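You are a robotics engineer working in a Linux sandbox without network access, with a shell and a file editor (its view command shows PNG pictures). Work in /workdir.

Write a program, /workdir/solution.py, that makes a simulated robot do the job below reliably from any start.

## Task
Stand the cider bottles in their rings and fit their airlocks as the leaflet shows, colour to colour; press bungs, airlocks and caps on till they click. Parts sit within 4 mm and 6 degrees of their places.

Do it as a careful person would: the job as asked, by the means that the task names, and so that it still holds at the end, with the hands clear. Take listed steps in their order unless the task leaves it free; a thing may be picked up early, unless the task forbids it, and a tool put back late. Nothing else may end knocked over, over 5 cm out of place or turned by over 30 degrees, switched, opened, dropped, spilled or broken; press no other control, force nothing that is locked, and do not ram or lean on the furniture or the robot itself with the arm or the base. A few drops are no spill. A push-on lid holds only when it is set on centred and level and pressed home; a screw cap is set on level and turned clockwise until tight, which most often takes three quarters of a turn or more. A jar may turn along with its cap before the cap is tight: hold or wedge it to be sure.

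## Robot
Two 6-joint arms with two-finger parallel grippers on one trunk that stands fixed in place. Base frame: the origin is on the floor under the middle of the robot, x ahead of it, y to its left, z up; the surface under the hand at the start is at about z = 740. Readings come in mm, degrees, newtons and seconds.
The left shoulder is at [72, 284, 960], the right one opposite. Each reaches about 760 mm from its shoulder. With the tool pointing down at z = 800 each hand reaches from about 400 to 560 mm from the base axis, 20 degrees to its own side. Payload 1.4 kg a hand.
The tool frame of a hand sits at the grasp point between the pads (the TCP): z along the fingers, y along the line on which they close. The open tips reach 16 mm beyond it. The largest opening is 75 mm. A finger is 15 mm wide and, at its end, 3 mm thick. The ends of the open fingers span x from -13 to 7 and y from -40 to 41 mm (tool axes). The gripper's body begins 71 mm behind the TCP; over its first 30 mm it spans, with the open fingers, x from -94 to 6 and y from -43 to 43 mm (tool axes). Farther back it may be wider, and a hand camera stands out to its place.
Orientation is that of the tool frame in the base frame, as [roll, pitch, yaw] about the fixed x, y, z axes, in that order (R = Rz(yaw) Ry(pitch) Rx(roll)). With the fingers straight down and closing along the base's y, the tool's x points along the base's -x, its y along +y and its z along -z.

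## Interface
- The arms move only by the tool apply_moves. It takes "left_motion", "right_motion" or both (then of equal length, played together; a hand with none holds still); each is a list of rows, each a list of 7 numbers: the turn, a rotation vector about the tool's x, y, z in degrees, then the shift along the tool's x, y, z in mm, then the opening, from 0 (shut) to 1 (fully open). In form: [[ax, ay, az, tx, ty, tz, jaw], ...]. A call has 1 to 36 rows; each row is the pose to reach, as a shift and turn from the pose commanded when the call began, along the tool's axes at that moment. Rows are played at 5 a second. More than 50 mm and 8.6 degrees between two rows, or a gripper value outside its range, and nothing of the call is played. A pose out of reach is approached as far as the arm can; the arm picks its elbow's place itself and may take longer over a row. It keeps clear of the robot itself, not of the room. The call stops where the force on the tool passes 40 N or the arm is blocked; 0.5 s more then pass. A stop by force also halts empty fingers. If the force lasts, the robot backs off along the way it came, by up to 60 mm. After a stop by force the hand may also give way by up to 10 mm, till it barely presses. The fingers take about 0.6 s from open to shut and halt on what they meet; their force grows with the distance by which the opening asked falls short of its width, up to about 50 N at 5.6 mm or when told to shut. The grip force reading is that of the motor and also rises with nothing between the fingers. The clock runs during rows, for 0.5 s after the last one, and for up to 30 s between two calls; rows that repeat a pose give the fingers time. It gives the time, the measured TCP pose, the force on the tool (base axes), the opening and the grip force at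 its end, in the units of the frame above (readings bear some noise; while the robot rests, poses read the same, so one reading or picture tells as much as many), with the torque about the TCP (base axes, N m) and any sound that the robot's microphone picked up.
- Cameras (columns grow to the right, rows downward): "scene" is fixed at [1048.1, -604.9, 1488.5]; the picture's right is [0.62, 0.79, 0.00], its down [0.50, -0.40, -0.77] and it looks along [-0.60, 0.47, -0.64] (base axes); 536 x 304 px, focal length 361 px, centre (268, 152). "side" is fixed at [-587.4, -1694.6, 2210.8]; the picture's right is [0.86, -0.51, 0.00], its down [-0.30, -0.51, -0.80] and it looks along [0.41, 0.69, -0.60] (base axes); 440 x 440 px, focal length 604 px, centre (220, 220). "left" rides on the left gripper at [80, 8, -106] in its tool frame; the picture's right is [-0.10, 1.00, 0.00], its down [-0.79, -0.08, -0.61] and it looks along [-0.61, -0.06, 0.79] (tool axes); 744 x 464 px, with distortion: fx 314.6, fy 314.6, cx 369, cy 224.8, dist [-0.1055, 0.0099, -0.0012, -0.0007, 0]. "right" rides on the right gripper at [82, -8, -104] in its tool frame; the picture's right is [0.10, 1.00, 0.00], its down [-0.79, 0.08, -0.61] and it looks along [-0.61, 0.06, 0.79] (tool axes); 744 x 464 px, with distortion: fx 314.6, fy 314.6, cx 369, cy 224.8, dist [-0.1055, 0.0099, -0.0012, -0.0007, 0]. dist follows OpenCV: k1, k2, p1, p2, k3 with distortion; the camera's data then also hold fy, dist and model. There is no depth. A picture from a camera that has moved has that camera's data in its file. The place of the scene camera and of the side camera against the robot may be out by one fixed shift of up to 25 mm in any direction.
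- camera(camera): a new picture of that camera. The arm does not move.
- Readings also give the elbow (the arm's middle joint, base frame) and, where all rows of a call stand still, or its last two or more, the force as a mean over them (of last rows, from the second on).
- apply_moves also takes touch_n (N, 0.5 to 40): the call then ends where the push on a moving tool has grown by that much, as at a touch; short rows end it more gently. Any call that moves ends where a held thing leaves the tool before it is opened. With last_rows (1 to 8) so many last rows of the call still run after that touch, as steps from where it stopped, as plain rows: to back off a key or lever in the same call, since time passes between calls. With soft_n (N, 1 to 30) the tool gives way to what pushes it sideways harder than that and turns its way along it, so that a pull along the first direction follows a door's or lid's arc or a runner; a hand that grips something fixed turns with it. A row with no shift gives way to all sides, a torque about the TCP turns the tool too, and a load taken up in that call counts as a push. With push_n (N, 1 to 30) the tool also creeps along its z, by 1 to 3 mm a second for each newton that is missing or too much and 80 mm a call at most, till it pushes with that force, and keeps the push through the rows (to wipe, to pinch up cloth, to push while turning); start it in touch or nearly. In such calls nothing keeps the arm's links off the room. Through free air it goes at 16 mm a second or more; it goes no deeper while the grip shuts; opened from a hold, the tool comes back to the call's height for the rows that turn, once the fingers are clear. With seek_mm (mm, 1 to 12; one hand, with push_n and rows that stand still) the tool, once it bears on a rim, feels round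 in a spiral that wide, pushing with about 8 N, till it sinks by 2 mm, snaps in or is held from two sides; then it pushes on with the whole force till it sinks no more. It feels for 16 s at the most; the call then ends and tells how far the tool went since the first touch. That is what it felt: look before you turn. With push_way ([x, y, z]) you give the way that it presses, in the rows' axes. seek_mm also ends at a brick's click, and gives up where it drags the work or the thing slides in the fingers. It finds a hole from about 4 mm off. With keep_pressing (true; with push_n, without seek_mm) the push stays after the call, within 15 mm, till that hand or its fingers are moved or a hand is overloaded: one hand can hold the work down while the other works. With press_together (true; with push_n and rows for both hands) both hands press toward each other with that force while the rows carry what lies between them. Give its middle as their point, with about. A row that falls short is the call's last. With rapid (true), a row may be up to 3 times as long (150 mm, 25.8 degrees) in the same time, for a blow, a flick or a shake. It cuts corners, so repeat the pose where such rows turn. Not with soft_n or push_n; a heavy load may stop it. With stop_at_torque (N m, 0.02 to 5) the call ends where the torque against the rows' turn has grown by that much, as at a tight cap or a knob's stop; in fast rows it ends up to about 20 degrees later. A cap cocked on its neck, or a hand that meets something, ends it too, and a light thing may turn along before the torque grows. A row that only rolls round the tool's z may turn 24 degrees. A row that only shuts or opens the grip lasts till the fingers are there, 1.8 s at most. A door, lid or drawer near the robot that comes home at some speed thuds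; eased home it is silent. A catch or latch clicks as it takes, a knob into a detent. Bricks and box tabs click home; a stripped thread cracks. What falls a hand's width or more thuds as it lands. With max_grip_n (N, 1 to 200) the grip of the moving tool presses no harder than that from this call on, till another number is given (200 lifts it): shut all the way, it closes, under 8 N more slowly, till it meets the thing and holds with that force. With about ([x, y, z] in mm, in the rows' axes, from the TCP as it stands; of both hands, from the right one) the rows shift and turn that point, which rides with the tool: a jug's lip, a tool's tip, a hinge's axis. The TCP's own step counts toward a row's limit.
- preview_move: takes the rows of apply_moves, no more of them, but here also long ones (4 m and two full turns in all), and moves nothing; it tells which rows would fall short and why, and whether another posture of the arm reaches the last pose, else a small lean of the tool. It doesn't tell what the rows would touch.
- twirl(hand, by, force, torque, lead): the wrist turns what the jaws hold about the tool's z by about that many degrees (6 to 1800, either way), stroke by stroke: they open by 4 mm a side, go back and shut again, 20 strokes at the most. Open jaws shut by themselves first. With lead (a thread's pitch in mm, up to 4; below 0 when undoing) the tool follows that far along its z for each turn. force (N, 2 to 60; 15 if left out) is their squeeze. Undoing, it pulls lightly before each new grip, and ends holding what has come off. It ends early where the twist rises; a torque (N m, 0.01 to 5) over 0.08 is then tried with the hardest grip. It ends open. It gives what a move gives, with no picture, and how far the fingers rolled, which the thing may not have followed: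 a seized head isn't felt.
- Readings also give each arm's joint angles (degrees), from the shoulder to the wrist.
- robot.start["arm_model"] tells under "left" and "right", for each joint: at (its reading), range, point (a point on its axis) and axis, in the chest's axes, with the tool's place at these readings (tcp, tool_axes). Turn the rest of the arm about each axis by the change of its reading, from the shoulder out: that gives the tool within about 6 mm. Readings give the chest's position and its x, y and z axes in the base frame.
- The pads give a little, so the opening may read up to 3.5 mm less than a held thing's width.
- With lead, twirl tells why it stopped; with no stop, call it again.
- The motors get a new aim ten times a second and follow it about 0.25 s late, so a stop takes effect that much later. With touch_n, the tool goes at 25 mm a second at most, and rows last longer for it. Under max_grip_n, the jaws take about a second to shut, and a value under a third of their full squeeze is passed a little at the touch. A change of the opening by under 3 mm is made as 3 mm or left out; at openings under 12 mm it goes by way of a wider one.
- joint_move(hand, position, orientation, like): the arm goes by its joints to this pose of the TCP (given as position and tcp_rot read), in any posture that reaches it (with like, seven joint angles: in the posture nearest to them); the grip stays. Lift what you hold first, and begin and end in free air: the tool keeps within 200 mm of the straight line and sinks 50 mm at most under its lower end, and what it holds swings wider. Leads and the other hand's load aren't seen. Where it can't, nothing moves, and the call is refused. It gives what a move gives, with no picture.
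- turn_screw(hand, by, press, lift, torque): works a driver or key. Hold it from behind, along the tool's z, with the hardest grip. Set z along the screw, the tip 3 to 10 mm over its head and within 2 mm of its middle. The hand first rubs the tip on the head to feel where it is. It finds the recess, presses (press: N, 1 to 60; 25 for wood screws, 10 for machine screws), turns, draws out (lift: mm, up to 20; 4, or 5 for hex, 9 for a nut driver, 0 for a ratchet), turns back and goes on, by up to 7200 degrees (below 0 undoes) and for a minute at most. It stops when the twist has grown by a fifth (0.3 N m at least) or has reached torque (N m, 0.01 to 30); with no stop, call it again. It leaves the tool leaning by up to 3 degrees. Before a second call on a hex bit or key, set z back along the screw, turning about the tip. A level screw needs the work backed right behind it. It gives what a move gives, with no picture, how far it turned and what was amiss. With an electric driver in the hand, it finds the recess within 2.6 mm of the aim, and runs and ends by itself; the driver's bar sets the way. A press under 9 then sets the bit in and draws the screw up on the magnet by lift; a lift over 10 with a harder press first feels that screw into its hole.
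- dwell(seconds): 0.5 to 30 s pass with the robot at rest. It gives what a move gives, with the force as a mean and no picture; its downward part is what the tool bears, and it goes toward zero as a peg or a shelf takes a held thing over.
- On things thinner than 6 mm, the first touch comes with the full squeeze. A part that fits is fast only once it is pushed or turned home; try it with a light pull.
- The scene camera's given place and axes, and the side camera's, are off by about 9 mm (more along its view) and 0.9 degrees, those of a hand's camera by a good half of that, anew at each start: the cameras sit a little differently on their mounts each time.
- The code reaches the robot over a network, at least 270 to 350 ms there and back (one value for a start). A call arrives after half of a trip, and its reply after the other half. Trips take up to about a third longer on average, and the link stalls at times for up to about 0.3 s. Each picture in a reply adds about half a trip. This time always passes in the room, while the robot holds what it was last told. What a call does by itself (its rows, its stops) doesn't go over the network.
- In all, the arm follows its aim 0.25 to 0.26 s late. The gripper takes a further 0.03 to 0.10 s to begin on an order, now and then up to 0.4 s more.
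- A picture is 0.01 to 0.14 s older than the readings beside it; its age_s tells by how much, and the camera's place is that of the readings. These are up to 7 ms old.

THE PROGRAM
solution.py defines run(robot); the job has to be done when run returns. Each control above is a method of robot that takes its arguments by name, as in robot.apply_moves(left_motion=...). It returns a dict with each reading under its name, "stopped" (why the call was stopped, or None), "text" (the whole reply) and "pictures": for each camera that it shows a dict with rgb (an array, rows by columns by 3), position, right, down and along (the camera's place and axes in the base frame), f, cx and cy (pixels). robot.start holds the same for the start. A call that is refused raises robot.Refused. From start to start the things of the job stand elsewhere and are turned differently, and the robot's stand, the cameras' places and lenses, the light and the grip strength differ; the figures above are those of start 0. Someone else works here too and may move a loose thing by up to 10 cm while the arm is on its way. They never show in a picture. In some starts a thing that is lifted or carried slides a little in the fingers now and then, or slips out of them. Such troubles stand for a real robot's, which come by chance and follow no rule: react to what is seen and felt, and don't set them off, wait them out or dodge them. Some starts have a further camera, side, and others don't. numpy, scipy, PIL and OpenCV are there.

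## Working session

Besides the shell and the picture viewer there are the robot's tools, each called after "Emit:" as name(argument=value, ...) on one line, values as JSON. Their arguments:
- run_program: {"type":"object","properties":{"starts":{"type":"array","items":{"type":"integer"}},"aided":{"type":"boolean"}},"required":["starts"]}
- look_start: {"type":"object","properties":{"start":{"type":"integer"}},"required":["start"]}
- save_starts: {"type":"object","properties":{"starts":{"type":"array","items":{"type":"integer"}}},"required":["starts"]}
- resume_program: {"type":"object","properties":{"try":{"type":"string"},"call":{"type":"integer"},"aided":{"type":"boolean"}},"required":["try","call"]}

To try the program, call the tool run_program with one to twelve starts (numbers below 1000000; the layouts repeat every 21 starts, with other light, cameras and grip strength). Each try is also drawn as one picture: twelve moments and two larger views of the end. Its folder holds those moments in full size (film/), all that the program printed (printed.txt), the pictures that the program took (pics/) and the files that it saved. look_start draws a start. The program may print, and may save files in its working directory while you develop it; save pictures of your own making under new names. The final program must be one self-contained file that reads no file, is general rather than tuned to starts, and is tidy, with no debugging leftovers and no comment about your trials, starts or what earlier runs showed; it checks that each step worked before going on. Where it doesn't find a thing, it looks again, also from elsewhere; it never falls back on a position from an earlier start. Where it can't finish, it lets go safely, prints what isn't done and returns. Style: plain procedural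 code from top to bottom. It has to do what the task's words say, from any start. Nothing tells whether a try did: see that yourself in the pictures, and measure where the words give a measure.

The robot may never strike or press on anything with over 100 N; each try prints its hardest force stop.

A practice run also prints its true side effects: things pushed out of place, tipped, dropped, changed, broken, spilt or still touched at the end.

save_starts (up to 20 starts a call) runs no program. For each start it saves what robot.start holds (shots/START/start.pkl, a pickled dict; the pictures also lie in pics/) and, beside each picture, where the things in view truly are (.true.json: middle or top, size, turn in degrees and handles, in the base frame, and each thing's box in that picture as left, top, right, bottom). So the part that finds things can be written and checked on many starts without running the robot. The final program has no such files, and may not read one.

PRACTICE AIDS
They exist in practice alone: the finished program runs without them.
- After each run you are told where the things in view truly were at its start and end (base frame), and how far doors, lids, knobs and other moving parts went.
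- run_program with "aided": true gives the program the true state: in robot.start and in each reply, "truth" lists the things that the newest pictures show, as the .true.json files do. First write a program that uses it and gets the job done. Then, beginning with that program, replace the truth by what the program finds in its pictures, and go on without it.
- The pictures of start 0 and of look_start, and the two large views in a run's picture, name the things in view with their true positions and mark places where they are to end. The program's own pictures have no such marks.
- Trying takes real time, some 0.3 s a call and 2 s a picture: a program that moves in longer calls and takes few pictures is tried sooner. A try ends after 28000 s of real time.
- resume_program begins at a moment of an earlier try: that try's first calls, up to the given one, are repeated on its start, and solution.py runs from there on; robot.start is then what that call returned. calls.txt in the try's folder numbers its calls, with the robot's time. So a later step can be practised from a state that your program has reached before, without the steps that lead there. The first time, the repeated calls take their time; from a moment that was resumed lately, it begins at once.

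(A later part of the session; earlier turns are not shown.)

```bash
cd /workdir && ls && cat ed.py mk.sh && wc -l src/*.py && cat p.py
```

```text
an1.py
an2.py
an3.py
an4.py
an5.py
an6.py
an7.py
both.sh
cal21.py
cams.pkl
dev.py
dips.py
ed.py
exp
kin.py
kin0.py
maps
mk.sh
mock.out
mock.py
o1
o2
off.py
p.py
p1.pkl
p2.pkl
pics
replay.py
rp.py
runs
shape1.py
shape2.py
shots
solution.py
src
src_025
start0
t1.py
t10.py
t11.py
t12.py
t13.py
t14.py
t15.py
t16.py
t2.py
t20.py
t21.py
t22.py
t23.py
t24.py
t25.py
t26.py
t27.py
t28.py
t29.py
t3.py
t30.py
t4.py
t5.py
t6.py
t7.py
t8.py
t9.py
top.py
tr.sh
util.py
view
vis0.py
class Ed:
    def __init__(s,f): s.f='/workdir/src/'+f; s.s=open(s.f).read()
    def sub(s,a,b):
        assert s.s.count(a)==1,(a,s.s.count(a)); s.s=s.s.replace(a,b); open(s.f,'w').write(s.s); return s
    def span(s,a,b,new):
        i=s.s.index(a); j=s.s.index(b,i) if b else len(s.s); s.s=s.s[:i]+new+s.s[j:]; open(s.f,'w').write(s.s); return s
#!/bin/bash
cd /workdir; cat src/[0-9]_*.py > solution.py; [ "$1" = final ] || cat dev.py "$@" >> solution.py; python -c "import ast;ast.parse(open('solution.py').read())"
  223 src/1_model.py
  388 src/2_see.py
  244 src/3_find.py
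  401 src/4_plan.py
  200 src/5_move.py
  332 src/6_job.py
 1788 total
from ed import Ed
e=Ed('src/1_model.py')
e.sub('''    "bung": [(lathe((0, 10.3), (3, 11.5), (12, 11.5)), True), (lathe((11.7, 17), (25.3, 17), (26, 16.3)), True)],
    "airlock": [(lathe((0, 3), (3, 4.5), (15, 4.5)), True), (lathe((15, 8.5), (29, 8.5)), True),
                (lathe((29, 12), (33, 17), (46, 17), (82, 16.8)), True)],
    "float": [(lathe((0, 11), (42, 11), (44, 9.5)), True)],
    "cap": [(lathe((0, 20), (12.5, 20), (14, 18.5)), True)],''','''    "bung": [(lathe((0, 10.4), (3.3, 11.7), (12, 11.9)), True), (lathe((12, 17), (25.2, 17), (26, 16.2)), True)],
    "airlock": [(lathe((0, 2.8), (4, 4.3), (16, 4.4)), True), (lathe((16.2, 8.4), (30, 8.4)), True),
                (lathe((30.2, 12), (34.4, 17.1), (47, 17), (82, 16.9)), True)],
    "float": [(lathe((0, 11.2), (42, 11.1), (44, 9.7)), True)],
    "cap": [(lathe((0, 19.9), (12.5, 20), (14, 18.7)), True)],''')
e.sub('''"airlock": [(4.5, 0, 15), (8.5, 15, 29), (17, 29, 82)],''','''"airlock": [(4.5, 0, 16), (8.5, 16, 30), (17, 30, 82)],''')
e.sub('''def lying(yaw):
    """Rotation of a thing on its side whose foot points along this heading."""
    return turn(Z * yaw) @ turn(Y * -90)
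''','''def leaning(yaw, lean):
    """Rotation of a thing that leans back so far that its foot swings towards this heading."""
    return turn(Z * yaw) @ turn(Y * -lean)
''')
e.sub('''# One finger in the tool frame''','''
def resting(kind, spot, yaw, lean):
    """The pose in which a thing, leaning so, touches the ground with its middle over the spot."""
    R = leaning(yaw, lean)
    lowest = min((points @ R[2]).min() for points, _ in PIECES[kind])
    return spot - R[:, 2] * [1, 1, 0] * LENGTH.get(kind, 0) / 2 - Z * lowest, R


# One finger in the tool frame''')

e=Ed('src/2_see.py')
e.sub('''world.robot, world.clicks, world.leaflet = robot, 0, None''','''world.robot, world.clicks, world.leaflet, world.table = robot, 0, None, None''')
e.sub('''                           stack=[kind], seat=None, fitted=False, failures=0, laid_ready=False, seen=False,
                           last_seen=np.array([450, 0, TABLE]), safe_at=0 * X)''','''                           stack=[kind], seat=None, fitted=False, failures=0, laid_ready=False, seen=None,
                           last_seen=None, lost=False, ends_known=True, safe_at=0 * X)''')
e.span('''    if thing.kind in ("bung", "cap") and R[:, 2] @ unit''','''def calibrate_on_fingers''','''    end = facing_end(view, thing, match.pose)
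    if end is None or thing.holder:
        return True
    radius = 11.5 if end and thing.kind != "float" else 8.5
    pixels = project(view, p + (Z * end + np.vstack([0 * X, lathe((0, radius))])) @ R.T)
    light = sample(view.rgb, pixels).sum(1)
    return not lookup(free, pixels)[0] or (light[0] < 0.82 * np.median(light[1:])) == (thing.kind == "bung")


def facing_end(view, thing, pose):
    """The height of that end face of a small part which the camera sees well, if any."""
    for end, sign in ((LENGTH[thing.kind], 1), (0, -1)) if thing.kind in ("bung", "cap") else ():
        if sign * pose[1][:, 2] @ unit(view.camera[0] - pose[0] - end * pose[1][:, 2]) > 0.4:
            return end
    return None


''')

e=Ed('src/3_find.py')
e.span('def in_workspace','def paleness','''def in_workspace(point):
    """Whether a thing of the job may be at this point: within reach, near the others, and before the leaflet."""
    if world.table is not None and norm((world.table - point)[:, :2]).min() > 150:
        return False
    if world.leaflet:
        (centre, R), half = world.leaflet
        depth, across, _ = (point - centre) @ R
        if depth > -half[0] and abs(across) < half[1] * 1.3:
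            return False
    reach = min(norm((point - arm.base)[:2]) for arm in world.arms)
    return reach < 790 and (point[0] > 130 or abs(point[1]) > 450)


''')
e.sub('''        if not in_workspace(centre) or size < area * (0.25 if thing.kind in ("bung", "cap") else 0.7) or (thing.colour == "white" and size > 4000):
            continue
''','''        smallest = area * (0.25 if thing.kind in ("bung", "cap") else 0.7)
        if size < smallest or (thing.colour == "white" and size > 4000) or not in_workspace(centre):
            continue
''')
e.span('def resting_poses','def is_clear','''def resting_poses(thing, seed):
    """Poses, with their spread, in which a thing may rest round this point; once work has begun it may have fallen."""
    kind, ground = thing.kind, np.r_[seed[:2], TRAY if thing.kind == "ring" else TABLE]
    if kind == "rack":
        return [(resting(kind, ground, yaw, 0), [200, 200, 0.5, 0.2, 0.2, 30]) for yaw in range(0, 180, 12)]
    standing = [(resting(kind, ground, 0, lean), [200, 200, 0.4, 0.3, 0.3, 0]) for lean in (0, 180)]
    lying = [(resting(kind, ground + level(yaw) * 11 * (kind == "airlock"), yaw, 90), [200, 200, 3, 6, 6, 30])
             for yaw in range(0, 360, 24)]
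    if kind == "airlock":
        return lying + standing[1:] * (world.table is not None)
    return standing + lying if kind in ("bung", "float") and world.table is not None else standing[:1]


''')
e.sub('''    return sorted(found, key=lambda f: -f[0].score * f[0].line.share)''','''    return sorted(found, key=lambda f: -f[0].score * f[0].line.share - 0.05 * f[1][1][2, 2])''')
e.sub('''        thing.seen = bool(thing.pose and thing.holder in (None, view.arm) and track(view, thing))''','''        thing.seen = track(view, thing) if thing.pose and thing.holder in (None, view.arm) else None''')
e.sub('''"""Update all things that a picture shows, and note which they are."""''','''"""Update all things that a picture shows, and note their matches."""''')
e.sub('''def locate(thing, views, near=None):
    """Find a thing afresh: of all poses that some picture suggests, take the one that most pictures bear out."""''','''def locate(thing, views, near=None, least=0.2):
    """Find a thing afresh: of all poses that some picture suggests, take the one that most pictures bear out."""''')
e.sub('''remember(), [], (0.2, None)''','''remember(), [], (least, None, None)''')
e.sub('''            if all(norm(match.pose[0] - p) > 5 for p in tried):
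                tried.append(match.pose[0])''','''            if all(norm(match.pose[0] - p) > 5 for p in tried):
                tried.append(match.pose[0])''')
e.sub('''                total = match.line.share * (match.score ** 2 - 0.3) + support(thing, [v for v in views if v is not view])
                best = max(best, (total, remember()), key=lambda b: b[0])''','''                total = match.line.share * (match.score ** 2 - 0.3) + support(thing, set(views) - {view})
                best = max(best, (total * (1 + 0.1 * pose[1][2, 2]), remember(), match), key=lambda b: b[0])''')
e.sub('''total = match.line.share * (match.score ** 2 - 0.3) + support(thing, set(views) - {view})
''','''total = match.line.share * (match.score ** 2 - 0.3)
                total += support(thing, [other for other in views if other is not view])
''')
e.sub('''    restore(best[1] or memory)
    return best[1] is not None
''','''    restore(best[1] or memory)
    thing.ends_known = thing.kind != "float" or world.table is None
    return best[2]
''')
e.span('def find_askew','def shows_float','''def refit(view, thing, poses, sigma, least):
    """Fit a thing from each of these poses and keep the best match, if its score is good enough."""
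    memory, best = remember(), (least, None, None)
    for pose in poses:
        assume(thing, pose, sigma, thing.holder)
        match = fit(view, thing)
        if match and match.score > best[0] and match.surprise < 4 and looks_right(view, thing, match):
            absorb(view, match)
            best = match.score, remember(), match
        restore(memory)
        place_camera(view)
    restore(best[1] or memory)
    place_camera(view)
    return best[2]


def swung(pose, pivot, lean):
    """A pose turned by this rotation vector about a point."""
    return pivot + turn(lean) @ (pose[0] - pivot), turn(lean) @ pose[1]


def find_askew(view, thing):
    """Find a part that has come to sit askew on its stack."""
    pivot = on_axis(thing, min(LENGTH[thing.kind] / 2, 13))
    leans = [0 * X, *(22 * level(np.arange(0, 360, 60.0)))]
    return refit(view, thing, [moved(swung(thing.pose, pivot, lean), np.r_[4 * Z, 0 * X]) for lean in leans],
                 [5, 5, 4, 10, 10, 0], 0.7)


def find_slid(view, thing):
    """Find a held part that has slid or swung in the fingers."""
    poses = [moved(swung(thing.pose, HOLD[thing.kind][1] * Z, Y * lean), np.r_[thing.pose[1][:, 2] * slide, 0 * X])
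             for lean, slide in ((0, 0), (-15, 0), (15, 0), (-30, 0), (30, 0), (0, -9), (0, 9))]
    return refit(view, thing, poses, [4, 1, 4, 3, 8, 3], thing.seen.score + 0.12 if thing.seen else 0.6)


''')
e.sub('''            locate(thing, views)
    world.cov = blank''','''            locate(thing, views, least=SURE)
    world.cov = blank''')
e.sub('''            assume(thing, thing.pose, np.minimum(resting_poses(thing, X)[0][1], 4))
    for view in views:
        study(view)
    world.leaflet = find_leaflet(views)''','''            assume(thing, thing.pose, np.minimum(resting_poses(thing, X)[0][1], 4))
    for view in views:
        study(view)
    world.leaflet = find_leaflet(views)''')
e.sub('''         "float": (30, 150), "rack": (25, 4000)}
''','''         "float": (30, 150), "rack": (25, 4000)}
SURE = 0.8  # more support than a single picture can give
''')

e=Ed('src/4_plan.py')
e.sub('''        upper, last = (np.sin(a) * ahead + np.cos(a) * Z for a in np.radians([q[:, 1:2], q[:, 1:4].sum(1)[:, None]]))
''','''        pitch = q[:, 1:4].sum(1)[:, None]
        upper, last, out = (np.sin(a) * ahead + np.cos(a) * Z for a in np.radians([q[:, 1:2], pitch, pitch - 90]))
''')
e.sub('''        links = [elbow - 100 * upper, wrist + 37 * last] + [elbow + (wrist - elbow) * s for s in np.linspace(0, 1, 7)]
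        hand = p[:, None] + centres @ R.transpose(0, 2, 1)
        least = gaps(np.hstack([hand, np.stack(links, 1)]), np.r_[balls[:, 3], [40] * len(links)], solids).min(1)
''','''        motor = wrist + 70 * last + 60 * out
        links = [motor, elbow - 100 * upper, wrist + 37 * last, *np.linspace(elbow, wrist, 7)]
        hand = p[:, None] + centres @ R.transpose(0, 2, 1)
        least = gaps(np.hstack([hand, np.stack(links, 1)]), np.r_[balls[:, 3], 46, [40] * 9], solids).min(1)
''')
e.sub('''HOLD = {"bottle": (131.5, 4, 40), "bung": (20.5, 10, 14), "airlock": (42, 4, 15), "float": (33, 10, 12), "cap": (11, 10, 12)}
GIRTH = {"bottle": 34, "bung": 34, "airlock": 34, "float": 22, "cap": 40}
''','''HOLD = {"bottle": (131.5, 4, 40), "bung": (20.5, 10, 14), "airlock": (42, 4, 22), "float": (33, 9, 14),
        "cap": (11, 10, 12)}
GIRTH = {"bottle": 34, "bung": 34, "airlock": 34, "float": 22, "cap": 40}
UPSIDE_DOWN = {"bung": (4, 23), "airlock": (42, 34), "float": (11, 22)}       # height and girth at which to take it
''')
e.sub('''HOVER, STANDOFF, EASY, BOTTLE_WEIGHT = 14, 65, 8, 4.3
''','''HOVER, STANDOFF, EASY, BOTTLE_WEIGHT, HOOK = 14, 65, 8, 4.3, 13
''')
e.sub('''    height, girth = HOLD[kind][0], GIRTH[kind]
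    if is_standing(pose):
        azimuths, holds = towards + np.arange(-110, 111, 10.0), [(height if pose[1][2, 2] > 0 else 8, girth)]
        banks, skews, shorts = [0], [0], [0, 0.17 * girth, 0.26 * girth][:2 + awkward]
''','''    height, girth, tilts = HOLD[kind][0], GIRTH[kind], np.r_[-32:36:4, 36:57:2.0]
    if is_standing(pose):
        if pose[1][2, 2] < 0:
            (height, girth), tilts = UPSIDE_DOWN[kind], tilts[(tilts <= -16) | (tilts >= 42)]
        azimuths, holds = towards + np.arange(-110, 111, 10.0), [(height, girth)]
        banks, skews, shorts = [0], [0], [0, 0.17 * girth, 0.26 * girth][:2 + awkward]
''')
e.sub('''(19, 17)]''','''(21, 17)]''')
e.sub('''np.isin(height, (56, 19))''','''np.isin(height, (56, 21))''')
e.sub('''np.meshgrid(azimuths, np.r_[-32:36:4, 36:57:2.0], banks''','''np.meshgrid(azimuths, tilts, banks''')
e.sub('''    slack = freedom(joints_for(arm, p, R))
    keep = (slack > 2 - awkward) & ((short == 0) | (norm((p - arm.base)[:, :2]) > 560))
''','''    q = joints_for(arm, p, R)
    keep = (freedom(q) > 2 - awkward) & ((short == 0) | (norm((p - arm.base)[:, :2]) > 560))
''')
e.sub('''    p, R, point, slack = p[keep], R[keep], point[keep], slack[keep]
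''','''    p, R, point, q = p[keep], R[keep], point[keep], q[keep]
''')
e.span('''        cost = (np.abs(wrap(azimuth - towards)) / 60''','''        cost += np.random''','''        cost = np.abs(wrap(azimuth - towards)) / 60 + np.abs(tilt - (34 if kind == "bottle" else 15)) / 20
        cost += 12 / np.clip(room, 1, 14) + (extra < 20) + 6 / freedom(q) + np.maximum(33 - q[:, 2], 0) / 5
        cost += short / 2 + (bank / 12) ** 2 + (skew / 18) ** 2 + 2 * (girth < GIRTH[kind])
''')
e.sub('''    if not -10 < tilt < 84:''','''    if not spare - 28 < tilt < 92 - 2 * spare:''')
e.sub('''    room = np.minimum(clearance(arm, low, R, GIRTH[kind] + 20, solids),
                      clearance(arm, high - 30 * level(azimuth), R, GIRTH[kind], solids, balls_of(kind, held)))
''','''    room = np.minimum(clearance(arm, low, R, GIRTH[kind] + 20, solids),
                      clearance(arm, high - 30 * level(azimuth), R, GIRTH[kind], solids, balls_of(kind, held)))
    if kind == "cap":
        hooked = holding(held, base + Z * MOUTH[kind], aimed(azimuth, tilt + HOOK))
        room = np.minimum(room, clearance(arm, *hooked, GIRTH[kind] + 20, solids))
''')
e.span('def resting_place','@@END@@' if 0 else '''    if not tries:''','''def ways_to_rest(thing):
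    """The ways to set a held thing down: its lean once it rests, and the tool's tilt, which may fall short of that."""
    upright, ways = upright_tilt(thing.pose[1][:, 2]), []
    for lean in {"bottle": (0,), "cap": (0,), "airlock": (90, -90, 180)}.get(thing.kind, (0, 90, -90, 180)):
        tilt = wrap(upright + lean)
        slack = 26 if thing.kind == "cap" or abs(lean) == 90 else 4
        near = np.clip(tilt, -26, 50)
        near = tilt + np.clip(near - tilt, -slack, slack) if abs(near - tilt) > 3 else tilt
        if -34 < near < 57:
            ways.append((lean, near, abs(near - tilt) / 8 + {0: 0, 180: 20}.get(lean, 4 * (thing.kind != "airlock"))))
    return ways


def resting_place(arm, thing, base, later, keep_clear=None):
    """Where to put a held thing down so that it is easy to fit: its poses on release and at rest, the tool's rotation."""
    kind, here = thing.kind, scene()
    room = gaps(world.table + 20 * Z, 0, [solid for solid in here + later if solid is not TABLE_SLAB], 120)
    spots, room = world.table[room > 50], room[room > 50]
    shared = np.max([norm((spots - other.base)[:, :2]) for other in world.arms], axis=0) < 500
    fitter = min(world.arms, key=lambda other: norm(base - other.base))
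    k, swing = (a.ravel() for a in np.meshgrid(np.arange(len(spots)), np.arange(-100, 101, 20.0)))
    azimuth, outward = heading(spots[k] - arm.base) + swing, (spots[k] - fitter.base) * [1, 1, 0]
    tries = []
    for lean, tilt, effort in ways_to_rest(thing):
        held_lean = tilt - upright_tilt(thing.pose[1][:, 2])
        forth, _, up = resting(kind, 0 * X, 0, held_lean)[0]
        R = aimed(azimuth, tilt)
        p = holding(thing.pose, spots[k] + forth * level(azimuth) + up * Z, R)[0]
        cost = effort + np.abs(swing) / 80 + 150 / room[k] + shared[k] + np.abs(norm(outward) - 350) / 60
        cost += 8 / np.clip(freedom(joints_for(arm, p, R)), 0.1, 20)
        if abs(lean) == 90:
            cost += 3 * np.maximum(0.3 + np.sign(lean) * (level(azimuth) * unit(outward)).sum(1), 0)
        if keep_clear:
            cost += 9 * (norm((spots[k] - middle_of(keep_clear))[:, :2]) < 230)
        order = np.argsort(cost)[:600]
        fine = clearance(arm, p[order], R[order], GIRTH[kind] + 20, [TABLE_SLAB]) > 0
        for lift in (25, 60):
            fine &= clearance(arm, p[order] + Z * lift, R[order], GIRTH[kind] + 20, here) > 18
        tries += [(cost[j], *(resting(kind, spots[k[j]], azimuth[j], a) for a in (held_lean, lean)), R[j])
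                  for j in order[fine][:60:4]]
''')
e.span('''    for cost, pose, R in sorted(tries''','''        if sum(rating[0] < 50''','''    for cost, released, pose, R in sorted(tries, key=lambda t: t[0]):
        onward = direct_grasps(thing, pose, base, here + later, later)
        rated.append((cost / 2 + (onward[0].cost if onward else 50), released, pose, R))
''')
e.sub('''def table_grid():''','''def vantages(point, azimuth):
    """Arms and tool poses with a clear, close view of a point, looking about along this azimuth; the best first."""
    swing, tilt, back = (a.ravel() for a in np.meshgrid(np.arange(-110, 111, 10.0), (10, 25, 40), (70, 130, 200)))
    solids, options = scene(), []
    for arm in world.arms:
        looking = heading(point - arm.base) + swing
        R = aimed(looking, tilt)
        p = point - R[..., 2] * back[:, None]
        sight = gaps(np.linspace(p + R @ arm.mount[0], point, 12)[:10], 0, solids[1:]).min(0)
        slack = freedom(joints_for(arm, p, R))
        cost = np.abs(wrap(looking - azimuth)) / 25 + np.abs(swing) / 80 + np.abs(tilt - 25) / 20 + np.abs(back - 120) / 60
        cost += 3 * (sight < 8) + arm.parked
        options += [(cost[k], arm, (p[k], R[k])) for k in np.flatnonzero((clearance(arm, p, R, 75, solids) > 22) & (slack > 4))]
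    return [option[1:] for option in sorted(options, key=lambda option: option[0])]


def table_grid():''')
```

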